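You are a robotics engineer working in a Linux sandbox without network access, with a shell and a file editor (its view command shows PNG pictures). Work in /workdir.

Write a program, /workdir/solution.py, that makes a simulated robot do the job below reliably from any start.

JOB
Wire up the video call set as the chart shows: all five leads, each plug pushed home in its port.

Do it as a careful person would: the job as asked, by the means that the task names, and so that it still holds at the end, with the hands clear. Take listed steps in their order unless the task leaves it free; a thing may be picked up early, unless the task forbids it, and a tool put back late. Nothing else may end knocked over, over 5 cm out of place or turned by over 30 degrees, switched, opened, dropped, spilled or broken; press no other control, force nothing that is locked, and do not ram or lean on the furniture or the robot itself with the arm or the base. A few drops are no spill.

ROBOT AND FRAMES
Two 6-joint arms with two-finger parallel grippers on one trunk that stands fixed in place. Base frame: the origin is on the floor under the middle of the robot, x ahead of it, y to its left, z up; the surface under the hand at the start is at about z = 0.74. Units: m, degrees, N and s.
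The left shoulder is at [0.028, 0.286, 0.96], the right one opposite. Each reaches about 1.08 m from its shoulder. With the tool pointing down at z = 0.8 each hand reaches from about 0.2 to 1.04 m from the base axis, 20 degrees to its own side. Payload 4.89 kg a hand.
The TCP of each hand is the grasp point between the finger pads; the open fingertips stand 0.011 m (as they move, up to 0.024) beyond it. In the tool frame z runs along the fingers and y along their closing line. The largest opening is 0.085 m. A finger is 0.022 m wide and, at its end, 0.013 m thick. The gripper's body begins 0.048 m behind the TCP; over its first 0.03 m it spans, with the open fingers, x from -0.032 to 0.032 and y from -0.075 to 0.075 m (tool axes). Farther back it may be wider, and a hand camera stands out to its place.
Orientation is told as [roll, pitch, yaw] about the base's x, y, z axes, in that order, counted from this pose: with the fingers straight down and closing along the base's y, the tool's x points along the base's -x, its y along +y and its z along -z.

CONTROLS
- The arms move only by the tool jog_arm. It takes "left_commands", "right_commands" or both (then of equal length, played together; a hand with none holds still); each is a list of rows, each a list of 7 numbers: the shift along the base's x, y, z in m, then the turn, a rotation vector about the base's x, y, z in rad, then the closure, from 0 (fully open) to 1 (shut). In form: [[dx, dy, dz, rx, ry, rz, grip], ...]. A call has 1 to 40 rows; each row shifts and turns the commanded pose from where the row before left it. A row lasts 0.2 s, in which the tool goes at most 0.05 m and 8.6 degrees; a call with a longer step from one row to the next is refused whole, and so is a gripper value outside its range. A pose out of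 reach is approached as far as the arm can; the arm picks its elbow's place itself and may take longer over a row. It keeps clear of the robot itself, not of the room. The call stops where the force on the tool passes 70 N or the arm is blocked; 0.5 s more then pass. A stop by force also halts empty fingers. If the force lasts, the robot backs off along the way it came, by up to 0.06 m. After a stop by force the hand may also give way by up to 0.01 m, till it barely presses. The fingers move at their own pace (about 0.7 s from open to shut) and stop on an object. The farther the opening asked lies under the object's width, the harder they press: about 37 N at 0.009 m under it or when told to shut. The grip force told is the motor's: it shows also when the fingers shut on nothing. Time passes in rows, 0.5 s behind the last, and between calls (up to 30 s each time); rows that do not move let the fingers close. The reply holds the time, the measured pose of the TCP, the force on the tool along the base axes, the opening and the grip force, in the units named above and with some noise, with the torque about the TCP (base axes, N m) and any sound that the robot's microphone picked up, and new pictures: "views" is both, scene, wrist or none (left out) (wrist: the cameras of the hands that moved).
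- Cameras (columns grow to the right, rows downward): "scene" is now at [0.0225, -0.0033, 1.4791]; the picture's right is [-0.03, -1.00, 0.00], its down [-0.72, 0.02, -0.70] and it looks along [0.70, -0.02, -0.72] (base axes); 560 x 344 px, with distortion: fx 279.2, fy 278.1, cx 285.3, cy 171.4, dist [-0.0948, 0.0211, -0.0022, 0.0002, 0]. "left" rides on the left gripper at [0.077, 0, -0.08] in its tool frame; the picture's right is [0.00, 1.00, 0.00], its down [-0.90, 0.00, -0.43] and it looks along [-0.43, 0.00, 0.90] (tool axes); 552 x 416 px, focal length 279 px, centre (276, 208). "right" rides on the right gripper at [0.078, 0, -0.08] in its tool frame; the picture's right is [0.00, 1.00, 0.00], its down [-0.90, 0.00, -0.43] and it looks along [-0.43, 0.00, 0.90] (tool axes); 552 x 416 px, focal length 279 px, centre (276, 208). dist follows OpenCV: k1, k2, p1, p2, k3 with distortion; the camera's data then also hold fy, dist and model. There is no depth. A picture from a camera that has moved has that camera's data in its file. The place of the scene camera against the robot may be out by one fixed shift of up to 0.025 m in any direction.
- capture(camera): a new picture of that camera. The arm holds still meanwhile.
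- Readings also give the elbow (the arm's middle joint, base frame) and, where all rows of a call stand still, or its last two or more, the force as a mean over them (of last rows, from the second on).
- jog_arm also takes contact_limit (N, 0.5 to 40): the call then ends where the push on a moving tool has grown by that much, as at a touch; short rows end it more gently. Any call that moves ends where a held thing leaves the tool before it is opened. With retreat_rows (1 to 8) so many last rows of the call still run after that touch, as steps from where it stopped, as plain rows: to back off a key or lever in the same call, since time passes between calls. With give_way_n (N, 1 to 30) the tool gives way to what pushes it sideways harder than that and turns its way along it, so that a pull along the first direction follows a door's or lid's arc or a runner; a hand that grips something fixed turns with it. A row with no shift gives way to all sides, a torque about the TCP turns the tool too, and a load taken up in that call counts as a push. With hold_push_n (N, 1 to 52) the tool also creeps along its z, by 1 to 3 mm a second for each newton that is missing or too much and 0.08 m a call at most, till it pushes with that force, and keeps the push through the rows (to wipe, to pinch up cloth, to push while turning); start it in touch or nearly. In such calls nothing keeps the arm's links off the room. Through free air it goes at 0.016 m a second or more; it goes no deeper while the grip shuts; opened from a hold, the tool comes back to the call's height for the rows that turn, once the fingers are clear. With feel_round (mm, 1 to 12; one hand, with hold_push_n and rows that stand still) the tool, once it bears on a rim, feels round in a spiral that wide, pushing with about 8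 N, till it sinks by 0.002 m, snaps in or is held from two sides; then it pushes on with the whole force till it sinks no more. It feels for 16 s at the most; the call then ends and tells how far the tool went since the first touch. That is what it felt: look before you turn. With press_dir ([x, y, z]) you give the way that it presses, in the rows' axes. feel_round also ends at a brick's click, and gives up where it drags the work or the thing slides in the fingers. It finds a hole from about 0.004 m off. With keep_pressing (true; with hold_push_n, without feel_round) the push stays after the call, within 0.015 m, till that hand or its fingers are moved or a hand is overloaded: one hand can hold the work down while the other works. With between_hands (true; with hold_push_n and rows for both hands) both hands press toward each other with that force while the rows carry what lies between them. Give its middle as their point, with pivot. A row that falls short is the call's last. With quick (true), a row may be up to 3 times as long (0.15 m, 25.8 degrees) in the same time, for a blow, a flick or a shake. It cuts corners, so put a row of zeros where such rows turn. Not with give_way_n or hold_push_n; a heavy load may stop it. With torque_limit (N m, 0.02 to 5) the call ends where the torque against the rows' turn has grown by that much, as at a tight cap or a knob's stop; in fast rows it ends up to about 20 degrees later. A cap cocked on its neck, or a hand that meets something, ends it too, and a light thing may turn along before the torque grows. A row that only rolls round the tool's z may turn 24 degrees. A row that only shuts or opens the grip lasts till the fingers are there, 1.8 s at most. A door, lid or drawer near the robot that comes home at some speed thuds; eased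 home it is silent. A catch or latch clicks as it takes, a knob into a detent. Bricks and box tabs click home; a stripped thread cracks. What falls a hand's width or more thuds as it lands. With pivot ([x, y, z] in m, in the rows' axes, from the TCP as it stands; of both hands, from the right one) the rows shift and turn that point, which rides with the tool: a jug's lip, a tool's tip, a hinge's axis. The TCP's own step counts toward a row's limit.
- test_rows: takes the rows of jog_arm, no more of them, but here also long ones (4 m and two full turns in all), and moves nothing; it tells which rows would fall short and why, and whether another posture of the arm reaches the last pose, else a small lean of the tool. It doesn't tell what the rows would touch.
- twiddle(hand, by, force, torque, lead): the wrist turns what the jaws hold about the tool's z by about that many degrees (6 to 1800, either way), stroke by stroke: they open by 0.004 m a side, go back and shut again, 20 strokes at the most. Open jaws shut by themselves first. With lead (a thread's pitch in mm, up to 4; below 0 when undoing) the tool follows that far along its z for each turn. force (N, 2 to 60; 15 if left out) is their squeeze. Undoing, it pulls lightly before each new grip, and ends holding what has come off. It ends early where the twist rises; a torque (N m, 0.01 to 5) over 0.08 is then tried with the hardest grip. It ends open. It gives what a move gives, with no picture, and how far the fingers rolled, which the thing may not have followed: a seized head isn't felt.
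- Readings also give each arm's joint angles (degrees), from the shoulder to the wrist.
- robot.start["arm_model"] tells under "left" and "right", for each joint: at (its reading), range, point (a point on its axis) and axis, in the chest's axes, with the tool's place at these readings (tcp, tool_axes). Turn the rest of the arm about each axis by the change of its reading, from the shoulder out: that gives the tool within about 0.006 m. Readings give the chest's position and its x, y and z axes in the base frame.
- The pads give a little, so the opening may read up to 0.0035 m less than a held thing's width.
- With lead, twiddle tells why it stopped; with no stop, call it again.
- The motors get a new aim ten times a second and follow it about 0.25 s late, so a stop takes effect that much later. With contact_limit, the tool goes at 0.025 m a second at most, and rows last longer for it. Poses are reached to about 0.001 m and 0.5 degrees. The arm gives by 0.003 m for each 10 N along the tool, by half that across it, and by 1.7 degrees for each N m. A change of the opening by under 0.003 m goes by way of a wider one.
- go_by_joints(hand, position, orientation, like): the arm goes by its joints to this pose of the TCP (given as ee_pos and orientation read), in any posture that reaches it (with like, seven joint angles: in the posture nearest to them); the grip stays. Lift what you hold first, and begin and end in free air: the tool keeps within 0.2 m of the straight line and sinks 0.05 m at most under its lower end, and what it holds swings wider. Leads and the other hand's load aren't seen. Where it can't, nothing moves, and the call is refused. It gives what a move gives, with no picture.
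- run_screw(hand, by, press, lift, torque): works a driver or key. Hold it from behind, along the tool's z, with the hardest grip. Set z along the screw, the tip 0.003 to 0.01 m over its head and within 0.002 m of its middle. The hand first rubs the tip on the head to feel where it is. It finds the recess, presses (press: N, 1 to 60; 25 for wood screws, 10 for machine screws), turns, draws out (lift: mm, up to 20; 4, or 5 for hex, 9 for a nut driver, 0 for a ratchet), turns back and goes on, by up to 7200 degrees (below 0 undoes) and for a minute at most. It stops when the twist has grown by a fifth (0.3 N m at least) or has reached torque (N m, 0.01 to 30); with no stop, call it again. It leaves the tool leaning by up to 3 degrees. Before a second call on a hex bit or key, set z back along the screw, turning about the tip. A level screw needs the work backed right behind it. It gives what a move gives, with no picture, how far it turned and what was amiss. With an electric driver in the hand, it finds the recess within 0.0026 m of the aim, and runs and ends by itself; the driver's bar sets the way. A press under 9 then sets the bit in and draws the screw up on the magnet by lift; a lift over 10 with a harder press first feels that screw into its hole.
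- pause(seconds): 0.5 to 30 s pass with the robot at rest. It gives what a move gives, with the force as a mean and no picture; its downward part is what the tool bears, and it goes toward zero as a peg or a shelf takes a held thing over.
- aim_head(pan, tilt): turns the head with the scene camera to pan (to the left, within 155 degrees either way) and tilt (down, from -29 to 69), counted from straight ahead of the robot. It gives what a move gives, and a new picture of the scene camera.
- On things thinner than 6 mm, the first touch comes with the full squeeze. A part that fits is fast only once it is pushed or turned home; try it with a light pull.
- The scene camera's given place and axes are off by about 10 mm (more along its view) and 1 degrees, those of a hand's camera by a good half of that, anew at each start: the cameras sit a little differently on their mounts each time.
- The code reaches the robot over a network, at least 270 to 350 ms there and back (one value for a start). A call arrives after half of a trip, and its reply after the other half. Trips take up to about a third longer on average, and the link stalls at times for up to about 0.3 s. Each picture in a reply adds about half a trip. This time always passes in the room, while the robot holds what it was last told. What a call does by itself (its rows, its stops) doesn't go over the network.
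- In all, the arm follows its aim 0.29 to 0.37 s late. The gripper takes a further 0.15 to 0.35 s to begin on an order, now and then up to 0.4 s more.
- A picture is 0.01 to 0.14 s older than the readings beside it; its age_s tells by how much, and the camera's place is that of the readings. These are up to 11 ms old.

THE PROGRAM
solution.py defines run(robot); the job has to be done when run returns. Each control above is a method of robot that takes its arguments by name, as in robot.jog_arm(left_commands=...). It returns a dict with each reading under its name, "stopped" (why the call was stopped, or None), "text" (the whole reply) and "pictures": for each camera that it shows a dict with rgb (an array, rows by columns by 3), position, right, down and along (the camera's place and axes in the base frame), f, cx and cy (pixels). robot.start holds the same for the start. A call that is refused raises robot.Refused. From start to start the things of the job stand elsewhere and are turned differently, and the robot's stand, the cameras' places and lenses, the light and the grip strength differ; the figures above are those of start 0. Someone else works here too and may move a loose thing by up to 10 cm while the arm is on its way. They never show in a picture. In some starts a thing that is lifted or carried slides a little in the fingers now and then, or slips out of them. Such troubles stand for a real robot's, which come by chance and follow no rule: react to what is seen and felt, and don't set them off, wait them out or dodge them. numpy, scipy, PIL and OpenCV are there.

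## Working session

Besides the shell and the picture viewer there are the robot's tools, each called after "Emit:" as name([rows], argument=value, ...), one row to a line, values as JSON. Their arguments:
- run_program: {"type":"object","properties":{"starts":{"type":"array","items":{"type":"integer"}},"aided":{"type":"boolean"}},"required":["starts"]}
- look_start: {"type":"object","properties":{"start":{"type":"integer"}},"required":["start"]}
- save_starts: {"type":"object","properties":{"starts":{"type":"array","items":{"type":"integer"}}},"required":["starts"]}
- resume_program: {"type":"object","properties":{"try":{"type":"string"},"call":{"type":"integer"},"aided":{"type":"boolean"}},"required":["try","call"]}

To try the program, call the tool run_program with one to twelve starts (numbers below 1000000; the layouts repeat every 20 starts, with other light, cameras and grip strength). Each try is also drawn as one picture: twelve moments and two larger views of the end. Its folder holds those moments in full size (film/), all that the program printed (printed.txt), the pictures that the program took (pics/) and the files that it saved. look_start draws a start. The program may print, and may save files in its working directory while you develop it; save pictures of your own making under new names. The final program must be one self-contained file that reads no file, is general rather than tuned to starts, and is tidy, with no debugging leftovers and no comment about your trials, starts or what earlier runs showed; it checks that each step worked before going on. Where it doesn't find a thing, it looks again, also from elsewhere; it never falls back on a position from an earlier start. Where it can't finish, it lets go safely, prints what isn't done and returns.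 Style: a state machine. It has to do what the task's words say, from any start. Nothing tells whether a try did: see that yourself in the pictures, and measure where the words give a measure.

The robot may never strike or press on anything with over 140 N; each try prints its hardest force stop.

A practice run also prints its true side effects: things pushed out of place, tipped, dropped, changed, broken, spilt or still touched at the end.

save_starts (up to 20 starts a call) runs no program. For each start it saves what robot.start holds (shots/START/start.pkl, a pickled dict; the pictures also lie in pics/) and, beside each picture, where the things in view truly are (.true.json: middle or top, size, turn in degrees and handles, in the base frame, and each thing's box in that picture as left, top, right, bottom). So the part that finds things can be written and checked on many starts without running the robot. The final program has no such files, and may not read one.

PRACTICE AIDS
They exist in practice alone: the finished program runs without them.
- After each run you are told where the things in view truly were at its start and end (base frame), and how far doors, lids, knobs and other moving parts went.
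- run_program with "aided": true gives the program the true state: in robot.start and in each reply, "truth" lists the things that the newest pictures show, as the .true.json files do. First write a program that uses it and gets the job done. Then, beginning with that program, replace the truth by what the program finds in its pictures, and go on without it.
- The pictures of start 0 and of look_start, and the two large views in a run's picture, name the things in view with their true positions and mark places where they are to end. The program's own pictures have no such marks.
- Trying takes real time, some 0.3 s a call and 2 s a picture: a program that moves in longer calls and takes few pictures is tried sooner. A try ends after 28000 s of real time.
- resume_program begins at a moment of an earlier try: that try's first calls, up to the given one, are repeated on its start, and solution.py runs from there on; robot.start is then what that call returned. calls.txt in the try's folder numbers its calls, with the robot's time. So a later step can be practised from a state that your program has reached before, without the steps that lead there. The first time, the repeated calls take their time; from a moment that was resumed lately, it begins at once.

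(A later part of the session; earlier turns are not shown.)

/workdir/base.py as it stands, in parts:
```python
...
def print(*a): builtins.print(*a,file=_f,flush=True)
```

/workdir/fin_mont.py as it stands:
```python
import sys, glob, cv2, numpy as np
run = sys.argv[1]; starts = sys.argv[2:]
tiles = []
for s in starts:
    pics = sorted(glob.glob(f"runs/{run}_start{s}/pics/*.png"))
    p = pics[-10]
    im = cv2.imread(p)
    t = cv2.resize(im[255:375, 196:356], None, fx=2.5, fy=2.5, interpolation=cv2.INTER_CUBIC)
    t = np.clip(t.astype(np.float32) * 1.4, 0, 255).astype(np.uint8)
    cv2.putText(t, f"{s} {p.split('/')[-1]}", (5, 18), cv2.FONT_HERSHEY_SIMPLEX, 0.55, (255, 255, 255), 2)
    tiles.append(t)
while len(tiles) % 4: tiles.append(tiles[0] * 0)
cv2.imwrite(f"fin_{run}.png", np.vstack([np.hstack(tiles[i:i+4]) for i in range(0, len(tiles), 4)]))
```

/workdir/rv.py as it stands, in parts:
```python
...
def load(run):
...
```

View /workdir/runs/025_start113/film.png

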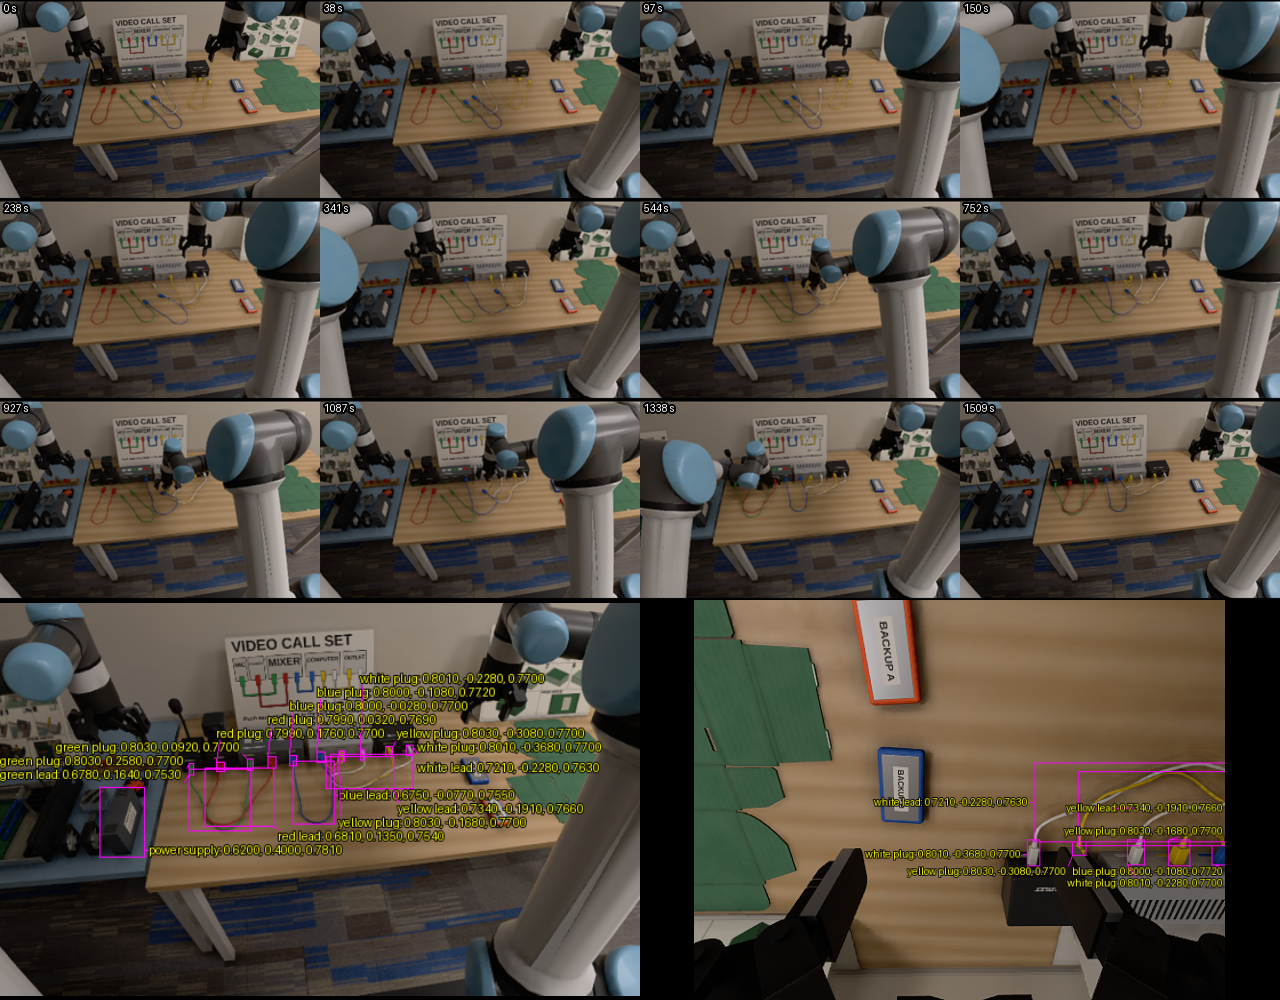

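```bash
cd /workdir && cat > allpics.py <<'EOF'
import sys, glob, json, cv2, numpy as np
d = sys.argv[1]; lo, hi = int(sys.argv[2]), int(sys.argv[3]); cols = int(sys.argv[4]) if len(sys.argv) > 4 else 6
tiles = []
for p in sorted(glob.glob(f"runs/{d}/pics/*.png")):
    n = int(p.split('/')[-1].split('_')[0])
    if lo <= n <= hi:
        t = cv2.resize(cv2.imread(p), (1800 // cols, 1800 // cols * 416 // 552), interpolation=cv2.INTER_AREA)
        t = np.clip(t.astype(np.float32) * 1.3, 0, 255).astype(np.uint8)
        cv2.putText(t, p.split('/')[-1][:-4], (3, 14), cv2.FONT_HERSHEY_SIMPLEX, 0.5, (255, 255, 255), 2)
        tiles.append(t)
while len(tiles) % cols: tiles.append(tiles[0] * 0)
cv2.imwrite("all.png", np.vstack([np.hstack(tiles[i:i+cols]) for i in range(0, len(tiles), cols)]))
print(len(tiles))
EOF
ls runs/025_start113/pics/*.png | wc -l; for p in runs/025_start113/pics/*.json; do python3 -c "
import json,sys
j=json.load(open('$p')); print('$(basename $p .json)', [round(v,3) for v in j['position']], round(j['along'][0],2), end=' | ')"; done; python3 fin_mont.py 025 112 113 114 115 116 117 118 119 7131 7148 7229 7304
```

```text
183
000_left [0.611, 0.203, 1.09] 0.43 | 000_right [0.467, -0.314, 1.151] 0.43 | 000_scene [0.019, -0.015, 1.476] 0.67 | 001_left [0.611, 0.203, 1.09] 0.43 | 002_right [0.467, -0.314, 1.151] 0.43 | 004_left [0.451, 0.2, 1.048] 0.74 | 007_right [0.449, -0.199, 1.046] 0.74 | 010_left [0.63, 0.101, 0.989] 0.43 | 012_left [0.618, 0.025, 0.862] 0.75 | 015_left [0.652, 0.101, 0.858] 0.65 | 020_right [0.626, -0.242, 0.989] 0.43 | 023_right [0.616, -0.164, 0.86] 0.75 | 025_right [0.648, -0.24, 0.858] 0.65 | 031_left [0.647, 0.123, 1.064] 0.35 | 033_right [0.643, -0.258, 1.061] 0.35 | 037_right [0.708, -0.124, 0.945] 0.23 | 041_right [0.705, -0.142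, 0.858] 0.42 | 056_right [0.647, -0.257, 1.062] 0.35 | 058_left [0.647, 0.119, 1.061] 0.35 | 062_right [0.706, -0.339, 0.945] 0.23 | 066_right [0.696, -0.287, 0.839] 0.56 | 079_right [0.644, -0.259, 1.061] 0.36 | 082_left [0.649, 0.121, 1.061] 0.35 | 084_right [0.706, -0.393, 0.945] 0.24 | 088_right [0.668, -0.339, 0.838] 0.56 | 101_right [0.646, -0.26, 1.063] 0.35 | 103_left [0.649, 0.121, 1.061] 0.35 | 106_right [0.705, -0.208, 0.943] 0.24 | 110_right [0.61, -0.197, 0.837] 0.65 | 123_right [0.644, -0.258, 1.061] 0.35 | 125_left [0.647, 0.121, 1.058] 0.35 | 128_right [0.709, -0.069, 0.946] 0.23 | 132_right [0.677, -0.111, 0.839] 0.59 | 143_right [0.645, -0.259, 1.06] 0.35 | 146_left [0.646, 0.118, 1.061] 0.35 | 149_left [0.654, -0.02, 0.945] 0.23 | 155_left [0.588, -0.081, 0.846] 0.4 | 169_left [0.644, 0.122, 1.062] 0.36 | 171_right [0.647, -0.259, 1.059] 0.36 | 174_right [0.707, -0.189, 0.945] 0.24 | 180_right [0.631, -0.242, 0.845] 0.46 | 208_right [0.643, -0.261, 1.061] 0.35 | 210_left [0.65, 0.118, 1.06] 0.35 | 213_right [0.705, -0.167, 0.944] 0.23 | 219_right [0.614, -0.199, 0.846] 0.53 | 222_right [0.643, -0.259, 1.06] 0.35 | 224_left [0.649, 0.118, 1.062] 0.35 | 227_right [0.706, -0.151, 0.944] 0.23 | 233_right [0.618, -0.183, 0.847] 0.53 | 236_right [0.645, -0.258, 1.061] 0.35 | 238_left [0.648, 0.12, 1.062] 0.35 | 241_right [0.701, -0.119, 0.94] 0.23 | 247_right [0.628, -0.172, 0.846] 0.43 | 250_right [0.645, -0.259, 1.062] 0.35 | 252_left [0.647, 0.122, 1.063] 0.35 | 255_right [0.709, -0.15, 0.945] 0.23 | 261_right [0.621, -0.174, 0.846] 0.53 | 264_right [0.644, -0.257, 1.061] 0.35 | 266_left [0.645, 0.121, 1.063] 0.35 | 269_right [0.703, -0.115, 0.943] 0.23 | 275_right [0.629, -0.173, 0.848] 0.42 | 278_right [0.647, -0.261, 1.061] 0.35 | 280_left [0.649, 0.12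, 1.062] 0.35 | 283_right [0.707, -0.144, 0.945] 0.23 | 289_right [0.642, -0.165, 0.855] 0.41 | 292_right [0.643, -0.258, 1.062] 0.35 | 294_left [0.646, 0.118, 1.061] 0.35 | 297_right [0.706, -0.113, 0.946] 0.23 | 302_right [0.646, -0.155, 0.855] 0.35 | 306_right [0.646, -0.258, 1.062] 0.35 | 308_left [0.649, 0.123, 1.061] 0.35 | 311_right [0.708, -0.144, 0.945] 0.23 | 316_right [0.643, -0.164, 0.856] 0.42 | 319_right [0.643, -0.26, 1.06] 0.35 | 321_left [0.645, 0.121, 1.06] 0.35 | 325_right [0.706, -0.113, 0.945] 0.23 | 330_right [0.647, -0.155, 0.855] 0.34 | 333_right [0.645, -0.26, 1.06] 0.35 | 335_left [0.644, 0.121, 1.061] 0.35 | 338_right [0.708, -0.141, 0.945] 0.23 | 344_right [0.651, -0.177, 0.856] 0.36 | 347_right [0.644, -0.259, 1.062] 0.35 | 349_left [0.646, 0.122, 1.062] 0.35 | 352_right [0.706, -0.168, 0.944] 0.23 | 357_right [0.631, -0.168, 0.844] 0.55 | 360_right [0.643, -0.257, 1.061] 0.35 | 363_left [0.647, 0.121, 1.06] 0.35 | 366_right [0.708, -0.141, 0.944] 0.23 | 371_right [0.645, -0.167, 0.857] 0.38 | 374_right [0.645, -0.26, 1.062] 0.35 | 376_left [0.647, 0.119, 1.063] 0.35 | 379_right [0.709, -0.169, 0.945] 0.23 | 385_right [0.631, -0.167, 0.847] 0.55 | 388_right [0.646, -0.262, 1.061] 0.35 | 390_left [0.647, 0.119, 1.062] 0.35 | 393_right [0.707, -0.137, 0.945] 0.23 | 398_right [0.62, -0.178, 0.857] 0.39 | 402_right [0.643, -0.26, 1.06] 0.35 | 404_left [0.647, 0.122, 1.063] 0.35 | 407_right [0.705, -0.163, 0.945] 0.23 | 410_right [0.62, -0.167, 0.813] 0.81 | 421_right [0.644, -0.26, 1.061] 0.35 | 424_left [0.646, 0.121, 1.063] 0.35 | 427_right [0.692, -0.107, 0.946] 0.23 | 432_right [0.628, -0.174, 0.845] 0.36 | 435_right [0.646, -0.257, 1.062] 0.34 | 437_left [0.646, 0.119, 1.063] 0.35 | 440_right [0.705, -0.129, 0.943] 0.24 | 446_right [0.632, -0.17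, 0.846] 0.5 | 449_right [0.644, -0.258, 1.061] 0.35 | 451_left [0.649, 0.12, 1.06] 0.36 | 454_right [0.703, -0.1, 0.944] 0.23 | 459_right [0.636, -0.162, 0.846] 0.41 | 462_right [0.645, -0.259, 1.062] 0.35 | 464_left [0.646, 0.119, 1.062] 0.35 | 467_right [0.702, -0.132, 0.943] 0.24 | 473_right [0.63, -0.164, 0.845] 0.52 | 476_right [0.644, -0.26, 1.059] 0.35 | 478_left [0.647, 0.119, 1.06] 0.35 | 481_right [0.707, -0.1, 0.944] 0.23 | 486_right [0.639, -0.16, 0.846] 0.42 | 489_right [0.645, -0.259, 1.061] 0.35 | 491_left [0.647, 0.121, 1.062] 0.35 | 495_right [0.707, -0.134, 0.945] 0.23 | 500_right [0.652, -0.15, 0.856] 0.42 | 514_right [0.642, -0.259, 1.063] 0.35 | 516_left [0.647, 0.119, 1.06] 0.35 | 519_right [0.706, -0.123, 0.945] 0.23 | 525_right [0.63, -0.158, 0.847] 0.51 | 528_right [0.645, -0.26, 1.063] 0.35 | 530_left [0.647, 0.12, 1.062] 0.35 | 533_right [0.701, -0.104, 0.942] 0.23 | 536_right [0.632, -0.181, 0.836] 0.45 | 552_right [0.685, -0.108, 0.909] 0.35 | 554_right [0.685, -0.09, 0.91] 0.35 | 556_right [0.685, -0.131, 0.909] 0.35 | 565_right [0.646, -0.26, 1.062] 0.35 | 567_left [0.647, 0.123, 1.063] 0.35 | 570_left [0.708, 0.156, 0.946] 0.24 | 573_left [0.658, 0.177, 0.835] 0.63 | 584_left [0.645, 0.121, 1.063] 0.36 | 586_right [0.646, -0.26, 1.065] 0.35 | 588_left [0.682, 0.212, 0.944] 0.24 | 591_left [0.674, 0.188, 0.837] 0.63 | 601_left [0.646, 0.12, 1.061] 0.35 | 603_right [0.645, -0.26, 1.065] 0.35 | 606_left [0.705, 0.107, 0.943] 0.24 | 609_left [0.622, 0.052, 0.837] 0.56 | 619_left [0.647, 0.121, 1.063] 0.35 | 621_right [0.646, -0.259, 1.063] 0.35 | 624_left [0.711, 0.049, 0.944] 0.23 | 629_left [0.665, 0.082, 0.838] 0.62 | 642_left [0.645, 0.123, 1.06] 0.35 | 644_right [0.643, -0.258, 1.064] 0.35 | 646_left [0.688, 0.257, 0.913] 0.35 | 648_left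 [0.686, 0.173, 0.912] 0.35 | 650_left [0.685, 0.092, 0.914] 0.35 | 653_left [0.685, 0.031, 0.911] 0.35 | 655_left [0.686, 0.051, 0.912] 0.35 | 657_left [0.689, 0.009, 0.912] 0.35 | 670_left [0.646, 0.12, 1.062] 0.35 | 672_right [0.645, -0.259, 1.062] 0.35 | 675_left [0.687, 0.257, 0.91] 0.36 | 677_left [0.686, 0.175, 0.911] 0.35 | 679_left [0.687, 0.089, 0.91] 0.35 | 682_left [0.686, 0.031, 0.91] 0.35 | 684_left [0.689, -0.031, 0.912] 0.35 | 687_right [0.685, -0.11, 0.912] 0.35 | 689_right [0.685, -0.17, 0.913] 0.35 | 691_right [0.684, -0.149, 0.912] 0.35 | 693_right [0.684, -0.189, 0.912] 0.35 | 707_right [0.645, -0.26, 1.061] 0.35 | 709_left [0.646, 0.123, 1.062] 0.35 | 711_left [0.689, 0.258, 0.911] 0.35 | 713_left [0.687, 0.174, 0.911] 0.34 | 715_left [0.69, 0.089, 0.913] 0.35 | 719_left [0.689, 0.032, 0.913] 0.35 | 721_left [0.687, -0.03, 0.911] 0.36 | 724_right [0.682, -0.108, 0.91] 0.35 | 726_right [0.686, -0.168, 0.91] 0.35 | 728_right [0.686, -0.228, 0.911] 0.35 | 730_right [0.686, -0.309, 0.911] 0.35 | 732_right [0.688, -0.37, 0.912] 0.35 | 
```

View /workdir/fin_025.png

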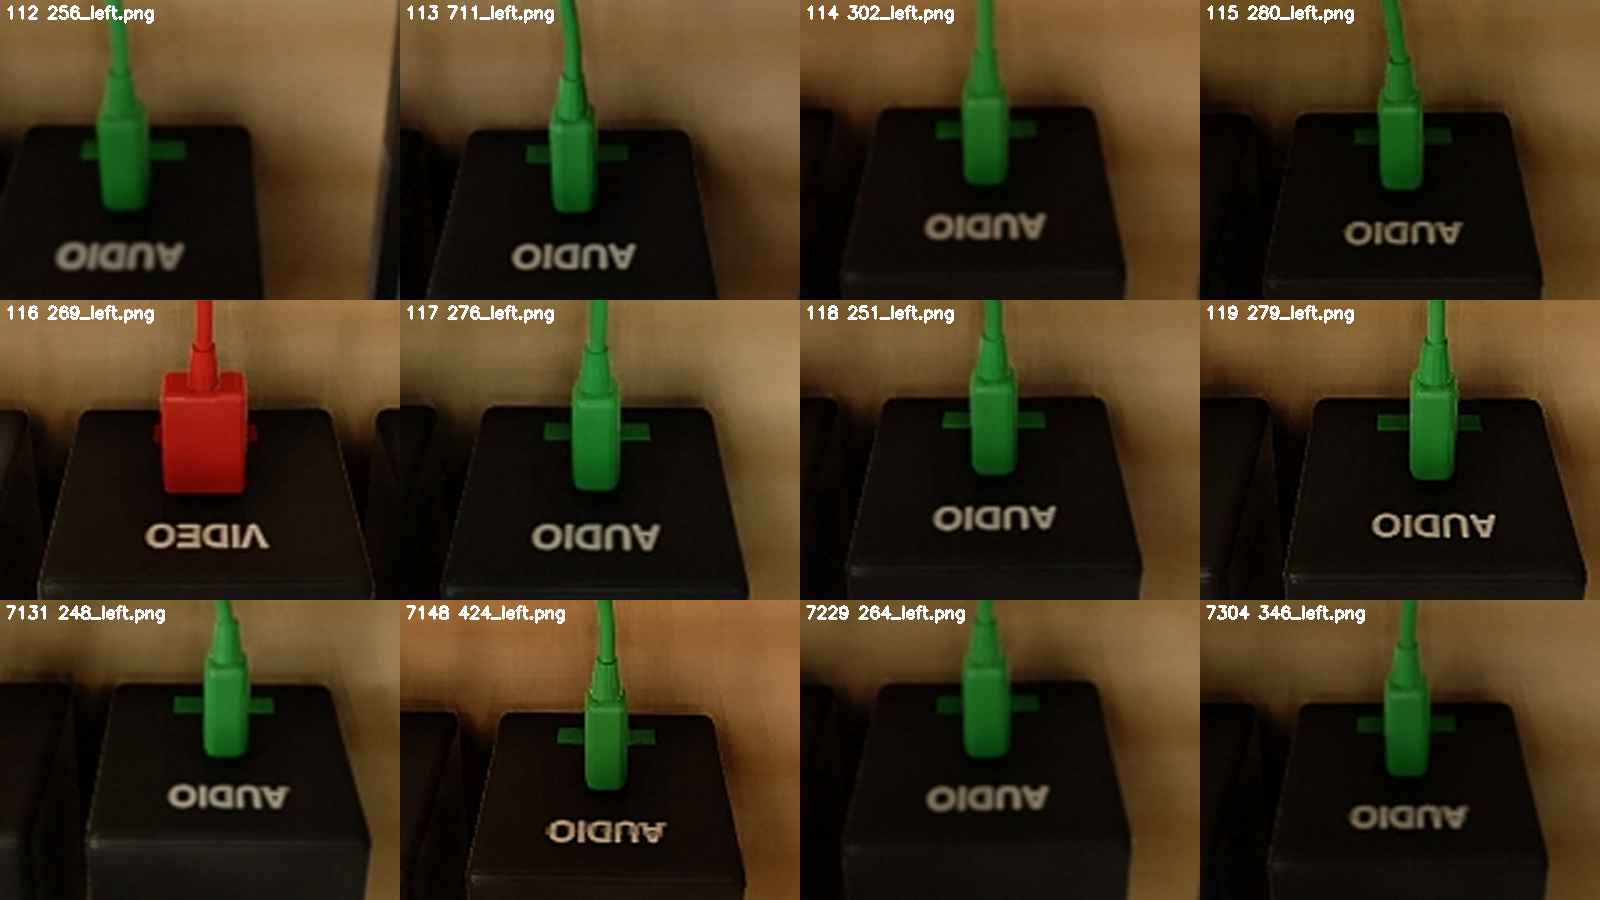

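```bash
cd /workdir && cat > sel.py <<'EOF'
import sys, glob, cv2, numpy as np
d = sys.argv[1]; cols = int(sys.argv[2]); names = sys.argv[3:]
tiles = []
for n in names:
    p = glob.glob(f"runs/{d}/pics/{int(n):03d}_*.png")[0]
    t = cv2.resize(cv2.imread(p), (1800 // cols, 1800 // cols * 416 // 552), interpolation=cv2.INTER_AREA)
    t = np.clip(t.astype(np.float32) * 1.3, 0, 255).astype(np.uint8)
    cv2.putText(t, p.split('/')[-1][:-4], (3, 14), cv2.FONT_HERSHEY_SIMPLEX, 0.5, (255, 255, 255), 2)
    tiles.append(t)
while len(tiles) % cols: tiles.append(tiles[0] * 0)
cv2.imwrite("all.png", np.vstack([np.hstack(tiles[i:i+cols]) for i in range(0, len(tiles), cols)]))
EOF
python3 sel.py 025_start113 4 128 149 174 180 213 219 227 233 241 247 255 261
```

```text
(no output)
```

View /workdir/all.png

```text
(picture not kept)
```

```bash
cd /workdir && sed -n 420,880p solution.py
```

```text
SURE, DOUBTFUL = 0.55, 0.45


class Plug:
    """A plug's body: its middle and its axes (x toward the metal tip, z across its flat side)."""

    def __init__(self, name, position, axes, quality=0.0):
        self.name, self.position, self.axes, self.quality = name, np.array(position, float), axes, quality
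        self.kind = KINDS[name]
        self.size = np.array(self.kind.body)

    @property
    def yaw(self):
        return np.degrees(np.arctan2(self.axes[1, 0], self.axes[0, 0]))

    def points(self, local):
        return self.position + np.asarray(local, float) @ self.axes.T

    def moved(self, change):
        """The plug shifted along, and turned about, its own axes."""
        return Plug(self.name, self.points(change[:3]), self.axes @ rotation(change[3:]), self.quality)

    def parts(self, margin=0.0):
        """Points that fill the body, the metal tip and the sleeve."""
        half, hole = self.size / 2, np.array(self.kind.hole) / 2
        boxes = [(-half, half), (np.r_[half[0], -hole], np.r_[half[0] + self.kind.tip, hole]),
                 (-np.r_[half[0] + SLEEVE_LENGTH, SLEEVE_RADIUS, SLEEVE_RADIUS],
                  np.r_[-half[0], SLEEVE_RADIUS, SLEEVE_RADIUS])]
        return [self.points(box_points(low - margin, high + margin, 0.005)) for low, high in boxes]

    def circles(self, view, local):
        """The picture's circles (centres, radii) of balls that round off the body at these places of its core."""
        points = self.points(local * (self.size / 2 - self.kind.radius))
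        position, axes = view.pose()
        return (view.project(points),
                self.kind.radius * view.camera.focal / np.maximum((points - position) @ axes[:, 2], 0.01))

    def outline(self, view):
        """The body's outline, but for where the cable leaves it: places of the core, pixels and outward normals."""
        centres = self.circles(view, CORNERS)[0]
        ring = cv2.convexHull(centres.astype(np.float32), returnPoints=False).ravel()
        local, normals = [], []
        for a, b in zip(ring, np.roll(ring, -1)):
            side = centres[b] - centres[a]
            count = int(np.clip(np.linalg.norm(side) / 2.0, 1, 25))
            local.extend(CORNERS[a] + np.outer((np.arange(count) + 0.5) / count, CORNERS[b] - CORNERS[a]))
            normals.extend([np.array([side[1], -side[0]]) / max(np.linalg.norm(side), 1e-6)] * count)
        local, normals = np.array(local), np.array(normals)
        centres, radii = self.circles(view, local)
        pixels = centres + normals * radii[:, None]
        sleeve = view.project(self.points(np.outer(-self.size[0] / 2 - np.linspace(0, 2 * SLEEVE_LENGTH, 12), AHEAD)))
        gap = np.linalg.norm((pixels + normals)[:, None] - sleeve, axis=2).min(axis=1)
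        free = gap > radii * 3.5 * MM / self.kind.radius + 1.0
        return local[free], pixels[free], normals[free]

    def covers(self, view, pixels, margin=1.0):
        """Which of the pixels show the body."""
        centres, radii = self.circles(view, CORNERS)
        hull = cv2.convexHull(centres.astype(np.float32))
        depths = [cv2.pointPolygonTest(hull, pixel.tolist(), True) for pixel in np.reshape(pixels, (-1, 2))]
        return np.reshape(depths, np.shape(pixels)[:-1]) > -radii.mean() - margin

    def fill(self, view):
        """How well the lead's colour fills the body, and how well the start of the cable."""
        inner = (np.array(np.meshgrid(np.linspace(-0.4, 0.4, 5), (-0.3, 0.0, 0.3), (-0.3, 0.3))).reshape(3, -1).T
                 * self.size)
        cable = (np.outer(-self.size[0] / 2 - np.linspace(0.008, 0.024, 5), AHEAD)
                 + np.outer((-3, 0, 3), LEFT * MM)[:, None])
        body, cable = (view.sample(view.colour(self.name), self.points(local)) for local in (inner, cable))
        return body.mean(), np.max(cable * [[0.8], [1.0], [0.8]], axis=0).mean()

    def likeness(self, view):
        """High where the lead's colour fills the body and the cable behind it, and nothing around them."""
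        _, pixels, normals = self.outline(view)
        margin = 3 * MM * view.camera.focal / np.linalg.norm(self.position - view.pose()[0])
        around = pick(view.colour(self.name), pixels + normals * margin).mean() if len(pixels) else 1.0
        tip = view.sample(view.colour(self.name),
                          self.points(box_points((0.004, -0.002, 0), (0.007, 0.002, 0), 0.002) + self.size * AHEAD / 2))
        body, cable = self.fill(view)
        return body + 0.5 * cable - 0.2 * tip.mean() - around


def find_edges(plug, view, reach):
    """Where the picture shows the body's outline, in the form of Plug.outline, and the number of places looked at."""
    local, pixels, normals = plug.outline(view)
    if len(pixels):
        seen = ~view.hidden(pixels + 2 * normals)
        local, pixels, normals = local[seen], pixels[seen], normals[seen]
    if not len(pixels):
        return local, pixels, normals, 0
    steps = np.arange(-reach - 2.5, reach + 2.51, 0.25)
    lines = pixels[:, None] + normals[:, None] * steps[:, None]
    fall = -ndimage.gaussian_filter1d(pick(view.contrast(plug.name), lines), 3.0, order=1, mode="nearest")[:, 8:-8]
    colour = pick(view.colour(plug.name), lines)
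    crossing = colour[:, :-16] - colour[:, 16:] > 0.3
    rows, best = np.arange(len(pixels)), np.clip(np.argmax(fall * crossing, axis=1), 1, fall.shape[1] - 2)
    a, b, c = (fall[rows, best + k] for k in (-1, 0, 1))
    found = crossing[rows, best] & (b >= np.maximum(a, c)) & (b > 0.004)
    offset = steps[best + 8] + 0.3 + 0.125 * (a - c) / np.minimum(a - 2 * b + c, -1e-9)
    return local[found], (pixels + normals * offset[:, None])[found], normals[found], len(pixels)


def fit_plug(guess, view, spread):
    """Moves the plug, as far as spread allows along and about its axes, till its outline fits the view."""
    change, spread, quality = np.zeros(6), np.array(spread, float), 0.0
    for reach in (6, 3, 2):
        local, pixels, normals, sought = find_edges(guess.moved(change), view, reach)
        if len(pixels) < 8:
            return Plug(guess.name, guess.position, guess.axes)

        def residuals(values):
            centres, radii = guess.moved(values).circles(view, local)
            return np.r_[((centres - pixels) * normals).sum(axis=1) + radii, values / spread]

        result = least_squares(residuals, change, x_scale=spread, loss="soft_l1", f_scale=0.2 * reach, max_nfev=15)
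        change = result.x
        quality = np.sum(abs(result.fun[:len(pixels)]) < 1.0) / max(sought, 16)
    plug = guess.moved(change)
    plug.quality = quality
    return plug


def locate(guess, view, row):
    """Fits a plug that lies on the table about there; its quality is low unless outline, colour and place all suit."""
    slid = [guess.moved(np.r_[ahead, np.zeros(5)]) for ahead in np.arange(-0.009, 0.01, 0.003)]
    plug = fit_plug(max(slid, key=lambda plug: plug.likeness(view)), view, ON_TABLE)
    ends = plug.points(np.outer((plug.size[0] / 2, -plug.size[0] / 2 - 2 * SLEEVE_LENGTH), AHEAD))
    likeness = plug.likeness(view) if row.from_base(ends)[:, 0].max() < 2 * MM else 0.0
    plug.quality = min(0.6 * plug.quality + 0.3 * likeness, likeness - 0.3)
    return plug


def follow(plug, view):
    """Finds a plug again that may have been pushed aside a little."""
    changes = [np.r_[along, across, 0.0, 0.0, 0.0, angle] for along in (0.0, -0.006, 0.006)
               for across in np.arange(-0.018, 0.019, 0.003) for angle in (0.0, -0.25, 0.25, -0.5, 0.5)]
    return fit_plug(max(map(plug.moved, changes), key=lambda guess: guess.likeness(view)), view, ON_TABLE)


def find_plugs(view, name, row, seated, needed):
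    """The plugs of that colour that lie on the table before the boxes, the clearest first."""
    step, height = 1.5 * MM, KINDS[name].body[2] / 2
    x, y = np.meshgrid(np.arange(-0.42, 0.0, step), np.arange(-0.43, 0.46, step))
    grid = row.to_base(np.stack([x, y, np.full_like(x, height)], -1))
    colour = view.sample(view.colour(name), grid)
    cover, wide = (cv2.GaussianBlur(colour, (0, 0), width / step) for width in (4.5 * MM, 16 * MM))
    blobs = np.argwhere((cover > 0.45) & (wide < 0.7) & (cover == ndimage.maximum_filter(cover, 11)))
    plugs = []
    for i, j in sorted(blobs, key=lambda blob: wide[tuple(blob)] - cover[tuple(blob)])[:8]:
        pixel = view.project(grid[i, j])
        if any(plug.covers(view, pixel) for plug in seated) or view.wood_around(grid[i, j]) < 0.25:
            continue
        guesses = [Plug(name, grid[i, j] + heading(yaw) * ahead, turn("z", yaw))
                   for yaw in range(0, 360, 15) for ahead in (0.0, 0.005)]
        guess = max(guesses, key=lambda guess: guess.likeness(view))
        fits = [locate(guess.moved(np.r_[np.zeros(5), angle]), view, row) for angle in (0.0, np.pi)]
        plugs.append(max(fits, key=lambda plug: plug.quality))
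    return distinct([plug for plug in plugs if plug.quality > needed])


def distinct(plugs):
    """The plugs without those that were found twice, the clearest first."""
    kept = []
    for plug in sorted(plugs, key=lambda plug: -plug.quality):
        if all(np.linalg.norm(plug.position - other.position) > 0.012 for other in kept):
            kept.append(plug)
    return kept


def seat(row, index):
    """The plug as it sits when it is home in that port."""
    name = PORTS[index][0]
    return Plug(name, row.port(index) - heading(row.yaw) * KINDS[name].body[0] / 2, row.axes)


def find_gap(view, row, index):
    """How far the farther front corner of the plug in that port stands off the box; None if no plug shows there."""
    register(view, row, index)
    fits = [fit_plug(seat(row, index).moved(np.r_[-out, np.zeros(5)]), view, IN_PORT) for out in (0.0, 0.005, 0.010)]
    plug = max(fits, key=lambda plug: plug.quality + plug.fill(view)[0])
    if plug.quality < 0.4 or plug.fill(view)[0] < 0.7:
        return None
    return -row.from_base(plug.points(plug.size / 2 * [(1, 1, 0), (1, -1, 0)]))[:, 0].min()


def find_cables(view, row, plug, heights):
    """Where on the table the leads in the view would be if they ran at these heights; the plug itself is left out."""
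    masks = {name: np.uint8(view.colour(name) > 0.5) for name in KINDS}
    for part, name in zip(plug.parts(2 * MM), (plug.name, "white", plug.name)):
        cv2.fillConvexPoly(masks[name], cv2.convexHull(np.int32(np.round(view.project(part)))), 0)
    mask = np.max(list(masks.values()), axis=0)
    pixels = np.argwhere(cv2.morphologyEx(mask, cv2.MORPH_OPEN, np.ones((2, 2), np.uint8)))[::3, ::-1]
    pixels = pixels[row.from_base(view.on_level(pixels, row.table))[:, 0] < -2 * MM]
    points = np.vstack([view.on_level(pixels, row.table + height) for height in heights])
    return points[np.linalg.norm(points - plug.position, axis=1) < 0.22]


def trace_cable(view, row, plug):
    """Follows the cable over the table from its plug on; yields points of it with their headings away from the plug."""
    point = plug.points(-AHEAD * (plug.size[0] / 2 + SLEEVE_LENGTH))
    point[2] = row.table + CABLE_WIDTH / 2
    yaw, gaps, bends = plug.yaw + 180.0, 0, np.arange(-36.0, 37.0, 4.0)
    for _ in range(30):
        ahead = point + np.array([np.outer((0.003, 0.006, 0.009), heading(yaw + bend)) for bend in bends])
        score = view.sample(view.colour(plug.name), ahead).mean(axis=1)
        gaps = gaps + 1 if score.max() < 0.5 else 0
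        if gaps > 3:
            return
        if not gaps:
            yaw += bends[np.argmax(ndimage.gaussian_filter1d(score, 2.0) - 0.002 * abs(bends))]
        if heading(yaw) @ (point - plug.position) < 0.0:
            return
        point = point + 0.005 * heading(yaw)
        if not gaps:
            yield point, yaw


# ---------------------------------------------------------------- which plug next

def ports_of(name):
    return [index for index, (colour, _) in enumerate(PORTS) if colour == name]


def final_course(row, name):
    """About how the lead's cable will run over the table once both its plugs are in."""
    left, right = row.places()[ports_of(name)]
    angles = np.linspace(0.0, np.pi, 80)
    return row.to_base(np.c_[-LOOP_DEPTH * np.sin(angles),
                             right + (left - right) * ramp(np.sin(np.pi / 2 * np.cos(angles)), -1, 1), 0 * angles])


def lies_before(row, plug, index):
    """Whether the loose plug lies so near that port that a plug in it leaves the fingers no room."""
    x, y, _ = row.from_base(plug.position)
    return np.hypot(min(x + 0.033, 0.0), y - row.places()[index]) < 0.048


def lead_order(row, loose, seated):
    """The leads with loose plugs, in the order in which they cover each other least. One that is half plugged in
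    comes first, since its free end is dragged about when a lead under it is moved."""
    def covering(first, later):
        plugs = [plug for plug in loose.values() if plug.name == later]
        distances = cdist([plug.position[:2] for plug in plugs], final_course(row, first)[:, :2]).min(axis=1)
        return (np.exp(-(distances / 0.028) ** 2).sum()
                + 2 * sum(lies_before(row, plug, index) for plug in plugs for index in ports_of(first)))

    names = list(dict.fromkeys(plug.name for plug in loose.values()))
    costs = {pair: covering(*pair) for pair in permutations(names, 2)}
    order = min(permutations(names), key=lambda order: sum(costs[pair] for pair in combinations(order, 2)))
    return sorted(order, key=lambda name: seated.isdisjoint(ports_of(name)))


def approaches_partner(row, loose, index):
    """Whether, of a lead's two loose plugs, this one would be carried more toward the other, and so push it about."""
    left, right = ports_of(PORTS[index][0])
    if left not in loose or right not in loose:
        return False
    way = sum(row.places()[port] - row.from_base(loose[port].position)[1] for port in (left, right))
    return index == (right if way > 0 else left)


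# ---------------------------------------------------------------- how to grip it

MAX_YAW = 115.0
DEEP, SHALLOW = 0.001, 0.0045
FINGER_GAP = 0.004
RELEASE_GAP = 0.006


class Grip:
    """A place for the fingers on a thing that lies on the table. With an entry, they come down shut at that offset,
    slip in sideways and only then open; the exits are the steps that bring the thing out from under others."""

    def __init__(self, row, point, yaw, tilt, width, height):
        self.row, self.yaw, self.tilt, self.width, self.height = row, yaw, tilt, width, height
        self.axes = tool_axes(yaw, tilt)
        self.point = np.r_[point[:2], row.table + PAD_HALF_WIDTH * abs(np.sin(np.radians(tilt)))]
        self.opening = width + 2 * FINGER_GAP
        self.clearance, self.entry, self.exits = DEEP, None, []

    def lost_depth(self, plug):
        """How much higher than at its lowest corner the fingertips' slanting edge is where the plug's body begins."""
        behind = (plug.position - self.point) @ heading(self.yaw) + PAD_HALF_WIDTH - plug.size[0] / 2
        return max(behind, 0.0) * np.tan(np.radians(self.tilt))

    def tip(self, clearance=None):
        """The middle of the fingertips when their lowest corner is that high over the table."""
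        return self.point + UP * (self.clearance if clearance is None else clearance)

    def tcp(self, clearance=None):
        return self.tip(clearance) - self.axes[:, 2] * fingertip(self.width)

    @property
    def hover(self):
        return self.height + 2.4 * MM


def hand_gap(points, tip, axes, opening):
    """About how far the nearest point stays outside the gripper, the space between its fingers and its camera."""
    local = (points - tip) @ axes
    depth, half = -local[:, 2], opening / 2
    across = np.interp(depth, (0.035, 0.038, 0.069, 0.072), (PAD_HALF_WIDTH, 0.020, 0.020, 0.038))
    along = np.interp(depth, (0.0, 0.010, 0.048, 0.072), (half + 0.008, half + 0.013, half + 0.033, 0.075))
    gaps = np.maximum(np.maximum(abs(local[:, 0]) - across, abs(local[:, 1]) - along), -depth)
    return min(gaps.min(), np.linalg.norm(local - [0.078, 0.0, -0.11], axis=1).min() - 0.04)


def is_crossed(cables, point, yaw, opening):
    """Whether a cable lies where fingers with that heading and opening come down."""
    x, y, _ = ((cables - point) @ turn("z", yaw)).T
    return np.sum((abs(x) < PAD_HALF_WIDTH + 3 * MM) & (abs(y) < opening / 2 + 0.009)) > 2


class Clutter:
    """What stands round a loose plug: the boxes, the other plugs and the start of the seated ones' cables, bent away
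    as far as is harmless, as solid points; and the cables that may be pushed aside."""

    def __init__(self, row, plug, others, seated, cables):
        self.row, self.plug, self.cables = row, plug, cables
        self.overhead = np.vstack([row.port(0)] + [part for index in seated for part in seat(row, index).parts()])
        self.fixed = np.vstack([row.solid(), self.overhead])
        sides = {index: np.sign(row.places()[index] - row.from_base(plug.position)[1]) for index in seated}
        bent = [seat(row, index).points(np.linspace((-0.025, 0.0, 0.0), (-0.060, 0.022 * side, -0.004), 8))
                for index, side in sides.items()]
        solid = np.vstack([self.fixed] + bent + [part for other in others for part in other.parts()])
        distance = np.linalg.norm((solid - plug.position)[:, :2], axis=1)
        self.solid = solid[distance < distance.min() + 0.25]
        x, y, _ = ((cables - plug.position) @ plug.axes).T
        self.is_covered = np.sum((x > -plug.size[0] / 2) & (x < plug.size[0] / 2 + plug.kind.tip + 0.006)
                                 & (abs(y) < plug.size[1] / 2 + 3 * MM)) > 2

    def has_room(self, grip):
        return abs(grip.yaw) <= MAX_YAW and all(
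            hand_gap(self.solid, grip.tip(clearance), grip.axes, grip.opening) > MM
            for clearance in (DEEP, 0.025, 0.06))

    def suits_port(self, grip, index):
        """Whether the hand, holding the plug like this, can push it home and open there."""
        home = seat(self.row, index)
        change = turn("z", home.yaw - self.plug.yaw)
        tip = home.position + change @ (grip.tip() - self.plug.position)
        return hand_gap(self.fixed, tip, change @ grip.axes, grip.width + 2 * RELEASE_GAP) > 1.5 * MM

    def plan_entry(self, grip, cables):
        """Finds the nearest offset at which shut fingers can come down free of cables, to push them off from there."""
        grip.entry = np.zeros(3)
        for offset in sorted(box_points((-0.06, -0.06, 0.0), (0.06, 0.06, 0.0), 0.004), key=np.linalg.norm):
            if not is_crossed(cables, grip.point + offset, grip.yaw, 0.006):
                path = [grip.tip(grip.hover) + share * offset for share in (0.25, 0.5, 0.75, 1.0)]
                path += [grip.tip(clearance) + offset for clearance in (0.035, 0.06)]
                if all(hand_gap(self.solid, tip, grip.axes, 0.002) > MM for tip in path):
                    grip.entry = offset
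                    return

    def best(self, grips, wary):
        """The first grip that is free of cables, else the most upright one, made shallow so as to stay above them."""
        if not grips:
            return None
        free = [grip for grip in grips if not is_crossed(self.cables, grip.point, grip.yaw, grip.opening)]
        body = np.vstack(self.plug.parts())
        if free and not (wary or self.is_covered):
            grip = free[0]
        else:
            grip = min(grips, key=lambda grip: grip.tilt)
            if grip.width > 2 * SLEEVE_RADIUS:
                grip.clearance = max(SHALLOW - grip.lost_depth(self.plug), DEEP)
            self.plan_entry(grip, np.vstack([self.cables, body]) if wary or self.is_covered else self.cables)
            grip.exits.append(grip.entry)
            body = body + grip.entry
        if cdist(body[:, :2], self.overhead[:, :2]).min() < 0.005:
            grip.exits.append(-heading(self.row.yaw) * (self.row.from_base(body)[:, 0].max() + 0.045))
        return grip

    def body_grips(self, reversals, tilts, shifts):
        plug = self.plug
        grips = [Grip(self.row, plug.points(AHEAD * shift), wrapped(plug.yaw + reversal), tilt, *plug.size[1:])
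                 for reversal in reversals for tilt in tilts for shift in shifts]
        return [grip for grip in grips if grip.lost_depth(plug) < 0.0055 and self.has_room(grip)]

    def port_grips(self, index):
        """The grips with which the plug can be taken straight to its port."""
        return [grip for grip in self.body_grips((0,), (15, 8, 22, 28), (-0.002, 0.0, -0.005))
                if self.suits_port(grip, index)]

    def shift_grips(self):
        """The grips with which it can at least be laid elsewhere: on its body, or else on its sleeve."""
        plug = self.plug
        behind = plug.points(-AHEAD * (plug.size[0] / 2 + PAD_HALF_WIDTH + 3 * MM))
        on_sleeve = [Grip(self.row, behind, wrapped(plug.yaw + reversal), 0.0, 2 * SLEEVE_RADIUS, plug.size[2])
                     for reversal in (0, 180)]
        return (self.body_grips((0, 180), (0, 15, 28), (0.0, -0.006, 0.006, -0.012, -0.018))
                + list(filter(self.has_room, on_sleeve)))

    def cable_grips(self, view):
        """Grips along the plug's cable, first those with no other cable beside them."""
        free, crowded = [], []
        for point, yaw in list(trace_cable(view, self.row, self.plug))[3::2]:
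            grip = Grip(self.row, point, (yaw + 90.0) % 180.0 - 90.0, 0.0, CABLE_WIDTH, 2 * CABLE_WIDTH)
            grip.clearance = 0.0
            if self.has_room(grip):
                beside = self.cables[abs((self.cables - point) @ heading(yaw + 90.0)) > 0.006]
                (crowded if is_crossed(beside, point, yaw, grip.opening) else free).append(grip)
        return free + crowded

    def free_place(self, toward=None):
        """A place near by, in about that direction, where the plug would lie clear of everything."""
        y = self.row.from_base(self.plug.position)[1]
        places = self.row.to_base(box_points((-0.20, np.clip(y - 0.08, -0.35, 0.25), 0.0),
                                             (-0.105, np.clip(y + 0.08, -0.27, 0.33), 0.0), 0.005))
        ways = (places - self.plug.position) * [1, 1, 0]
        score = np.minimum(cdist(places[:, :2], np.vstack([self.cables, self.solid])[:, :2]).min(axis=1), 0.032)
        score -= 0.12 * np.linalg.norm(ways, axis=1)
        if toward is not None:
            score -= ways @ toward / np.linalg.norm(toward) < np.maximum(0.5 * np.linalg.norm(ways, axis=1), 0.03)
        return places[np.argmax(score)]


# ---------------------------------------------------------------- the hands

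class Hand:
    """One arm: its readings, the pose that it was last told to hold, and its camera."""

    def __init__(self, robot, name, side):
        self.robot, self.name, self.side = robot, name, side
        self.heard_snap = False
        self.read(robot.start)
        self.aim, self.aim_axes = self.position, self.axes
        self.grip = 0.0
        self.camera = Camera(robot.capture(camera=name)["pictures"][name], self.position, self.axes)

    def read(self, reply):
        self.position = np.array(reply[self.name + "_ee_pos"], float)
        self.axes = turn("xyz", reply[self.name + "_orientation"]) @ TOOL_DOWN
        self.force = np.array(reply.get(self.name + "_mean force", reply[self.name + "_contact_force"]), float)
        self.width = float(reply[self.name + "_gripper_width"])
        self.squeeze = float(reply[self.name + "_finger_force"])
        self.stopped = reply["stopped"]
        self.heard_snap |= "snap" in str(reply.get("heard"))

    def jog(self, rows, **options):
        """Plays the rows, and keeps the aim in step with the arm."""
        rows = [[float(value) for value in row] for row in rows]
        self.read(self.robot.jog_arm(**{self.name + "_commands": rows}, **options))
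        for row in rows:
            self.aim, self.aim_axes = self.aim + row[:3], rotation(row[3:6]) @ self.aim_axes
        miss, twist = self.position - self.aim, rotation_vector(self.axes @ self.aim_axes.T)
        share = 0.0
        if self.stopped or "hold_push_n" in options:
            share = 1.0
        elif np.linalg.norm(self.force) < 2.5:
            share = 1.0 if np.linalg.norm(miss) > 7 * MM or np.linalg.norm(twist) > 0.025 else 0.25
        self.aim, self.aim_axes = self.aim + share * miss, rotation(share * twist) @ self.aim_axes

    def move(self, position=None, axes=None, opening=None, step=0.035, rest=1, **options):
        """Goes straight to a pose; returns whether the call ran to its end."""
        if opening is not None:
            self.grip = 1.0 - opening / FULL_OPENING
        shift = np.zeros(3) if position is None else position - self.aim
        twist = np.zeros(3) if axes is None else rotation_vector(axes @ self.aim_axes.T)
        count = int(np.ceil(max(np.linalg.norm(shift) / step, np.linalg.norm(twist) / 0.12, 1)))
        rows = [[*shift / count, *twist / count, self.grip]] * count + [[0.0] * 6 + [self.grip]] * rest
```

```bash
cd /workdir && python3 sel.py 025_start113 3 533 536 552 724 726 728; python3 - <<'EOF'
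import glob, cv2, numpy as np
im = cv2.imread('/workdir/all.png')
ps = sorted(glob.glob('/workdir/runs/025_start116/pics/*.png'))[-11:]
print([p.split('/')[-1] for p in ps])
a = cv2.imread(ps[0]); b = cv2.imread('/workdir/runs/025_start113/pics/724_right.png'); c = cv2.imread('/workdir/runs/025_start113/pics/721_left.png')
row = np.hstack([cv2.resize(np.clip(t[255:375,196:356]*1.4,0,255).astype(np.uint8),(600,450),interpolation=cv2.INTER_CUBIC) for t in (a,b,c)])
cv2.imwrite('/workdir/all.png', np.vstack([im,row]))
EOF
sed -n 150,190p runs/025_start113/calls.txt | tr '\n' ';'; cat dbg.py | head -80
```

```text
['267_left.png', '269_left.png', '272_left.png', '275_left.png', '277_left.png', '279_left.png', '282_right.png', '284_right.png', '286_right.png', '288_right.png', '290_right.png']
150 377.6 s jog_arm;151 379.8 s jog_arm;152 383.0 s jog_arm;153 388.0 s jog_arm;154 390.6 s jog_arm;155 393.2 s jog_arm;156 394.8 s jog_arm;157 412.5 s jog_arm;158 414.3 s jog_arm;159 416.1 s jog_arm;160 418.0 s jog_arm;161 420.6 s jog_arm;162 424.0 s jog_arm;163 429.4 s jog_arm;164 432.9 s jog_arm;165 434.4 s jog_arm;166 436.8 s jog_arm;167 439.1 s jog_arm;168 440.7 s jog_arm;169 443.0 s jog_arm;170 443.5 s capture;171 446.3 s jog_arm;172 446.7 s capture;173 451.2 s jog_arm;174 453.4 s jog_arm;175 453.8 s capture;176 456.7 s jog_arm;177 460.6 s jog_arm;178 463.1 s jog_arm;179 465.3 s jog_arm;180 465.7 s capture;181 468.4 s jog_arm;182 470.7 s jog_arm;183 471.0 s capture;184 473.9 s jog_arm;185 474.2 s capture;186 478.5 s jog_arm;187 480.7 s jog_arm;188 481.1 s capture;189 484.1 s jog_arm;190 488.0 s jog_arm;

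# ---- debug wrapper
import pickle as _pickle, time as _time, traceback as _tb, re as _re
np.set_printoptions(precision=1, suppress=True, linewidth=200)
_dbg = open("dbg.txt", "w"); _views = open("views.pkl", "wb")
def say(*a):
    print(_re.sub(r"\[ +", "[", _re.sub(r"(?<=\S) +", " ", " ".join(map(str, a)))), file=_dbg, flush=True)
class _Spy:
    def __init__(s, robot):
        s._r = robot; s.start = robot.start; s.Refused = robot.Refused; s.f = open("log.pkl", "wb"); s.n = 0
        s._save("start", {}, robot.start); s.last = robot.start; s.truth = robot.start.get("truth")
    def _save(s, name, kw, rep):
        rep = dict(rep)
        if "pictures" in rep:
            rep["pictures"] = {k: dict(p, rgb=cv2.imencode(".png", p["rgb"])[1]) for k, p in rep["pictures"].items()}
        _pickle.dump((name, kw, rep), s.f); s.f.flush()
    def __getattr__(s, name):
        def call(**kw):
            rep = getattr(s._r, name)(**kw); s.n += 1; s._save(name, kw, rep); s.last = rep
            if rep.get("truth"): s.truth = rep["truth"]
            if name == "jog_arm":
                h = "left" if "left_commands" in kw else "right"
                extra = [l for l in rep["text"].split("\n") if not l.startswith(("left", "right", "chest", "t:", "head", "stops so far"))]
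                extra = [e[:90] for e in extra if e.strip()]
                if rep["stopped"] or extra:
                    J = JOB[0]; p = J.row.from_base(rep[h + "_ee_pos"]) * 1e3 if J.row else ""
                    say("     #%d" % s.n, p, "F", np.round(rep[h + "_contact_force"], 1), "w%.1f" % (rep[h + "_gripper_width"] * 1e3), *extra)
            return rep
        return call
JOB = [None]
def _pl(J, p):
    return "%s%s y%.0f q%.2f" % (p.name[0], np.round(J.row.from_base(p.position)[:2] * 1e3).astype(int), wrapped(p.yaw - J.row.yaw), p.quality)
def _wrap_state(name):
    f = getattr(Job, name)
    def g(J):
        JOB[0] = J; n0 = SPY.n; t0 = _time.process_time(); r = f(J); x = []
        if name == "survey" and J.row: x = [J.row.values[:4] * [1e3, 1e3, 1e3, 1]]
        if name == "overview": x = ["seated", "".join(map(str, sorted(J.seated))), "|", "; ".join("%d %s" % (i, _pl(J, p)) for i, p in sorted(J.loose.items()))]
        if name == "inspect":
            x = ["port", J.port, J.hand.name[0], _pl(J, J.plug), "try", J.failures(J.plug)]
            if r is State.APPROACH:
                G = J.grip; x += [J.purpose.name, "tilt %.0f" % G.tilt, "yaw %.0f" % G.yaw, "shift %.0f" % ((G.point - J.plug.position) @ J.plug.axes[:, 0] * 1e3), "clr %.1f" % (G.clearance * 1e3), *([] if G.entry is None else ["entry", G.entry[:2] * 1e3]), *(["back"] if len(G.exits) > (G.entry is not None) else [])]
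        if name in ("grasp", "carry"): x = ["w%.1f" % (J.hand.width * 1e3), "g%.0f" % SPY.last.get(J.hand.name + "_finger_force", 0)]
        if name == "insert": x = ["at", (J.hand.position - J.place_for(seat(J.row, J.port))[0]) * 1e3]
        say("%s #%d-%d -> %s" % (name, n0 + 1, SPY.n, r.name if r else ""), *x, "(cpu %.1f)" % (_time.process_time() - t0) if _time.process_time() - t0 > 5 else "")
        return r
    setattr(Job, name, g)
for _s in State: _wrap_state(_s.name.lower())
_look = Hand.look
def _look2(h):
    v = _look(h); J = JOB[0]; c = h.camera
    _pickle.dump(dict(n=SPY.n, hand=h.name, position=v.position, axes=v.axes, opening=v.opening, camera=dict(c.__dict__), row=J.row.values.copy() if J.row else None,
                      seated=set(J.seated), loose={i: (p.name, p.position, p.axes) for i, p in J.loose.items()}, port=J.port), _views); _views.flush()
    return v
Hand.look = _look2
_gap = Job.port_gap
def _gap2(J, i):
    n0 = SPY.n; r = _gap(J, i); say("   gap", i, "#%d-%d" % (n0 + 1, SPY.n), None if r is None else "%.1f" % (r * 1e3)); return r
Job.port_gap = _gap2
_run = run
def run(robot):
    global SPY
    SPY = _Spy(robot)
    try:
        _run(SPY)
    except Exception:
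        say(_tb.format_exc()); print(_tb.format_exc()[-600:])
```

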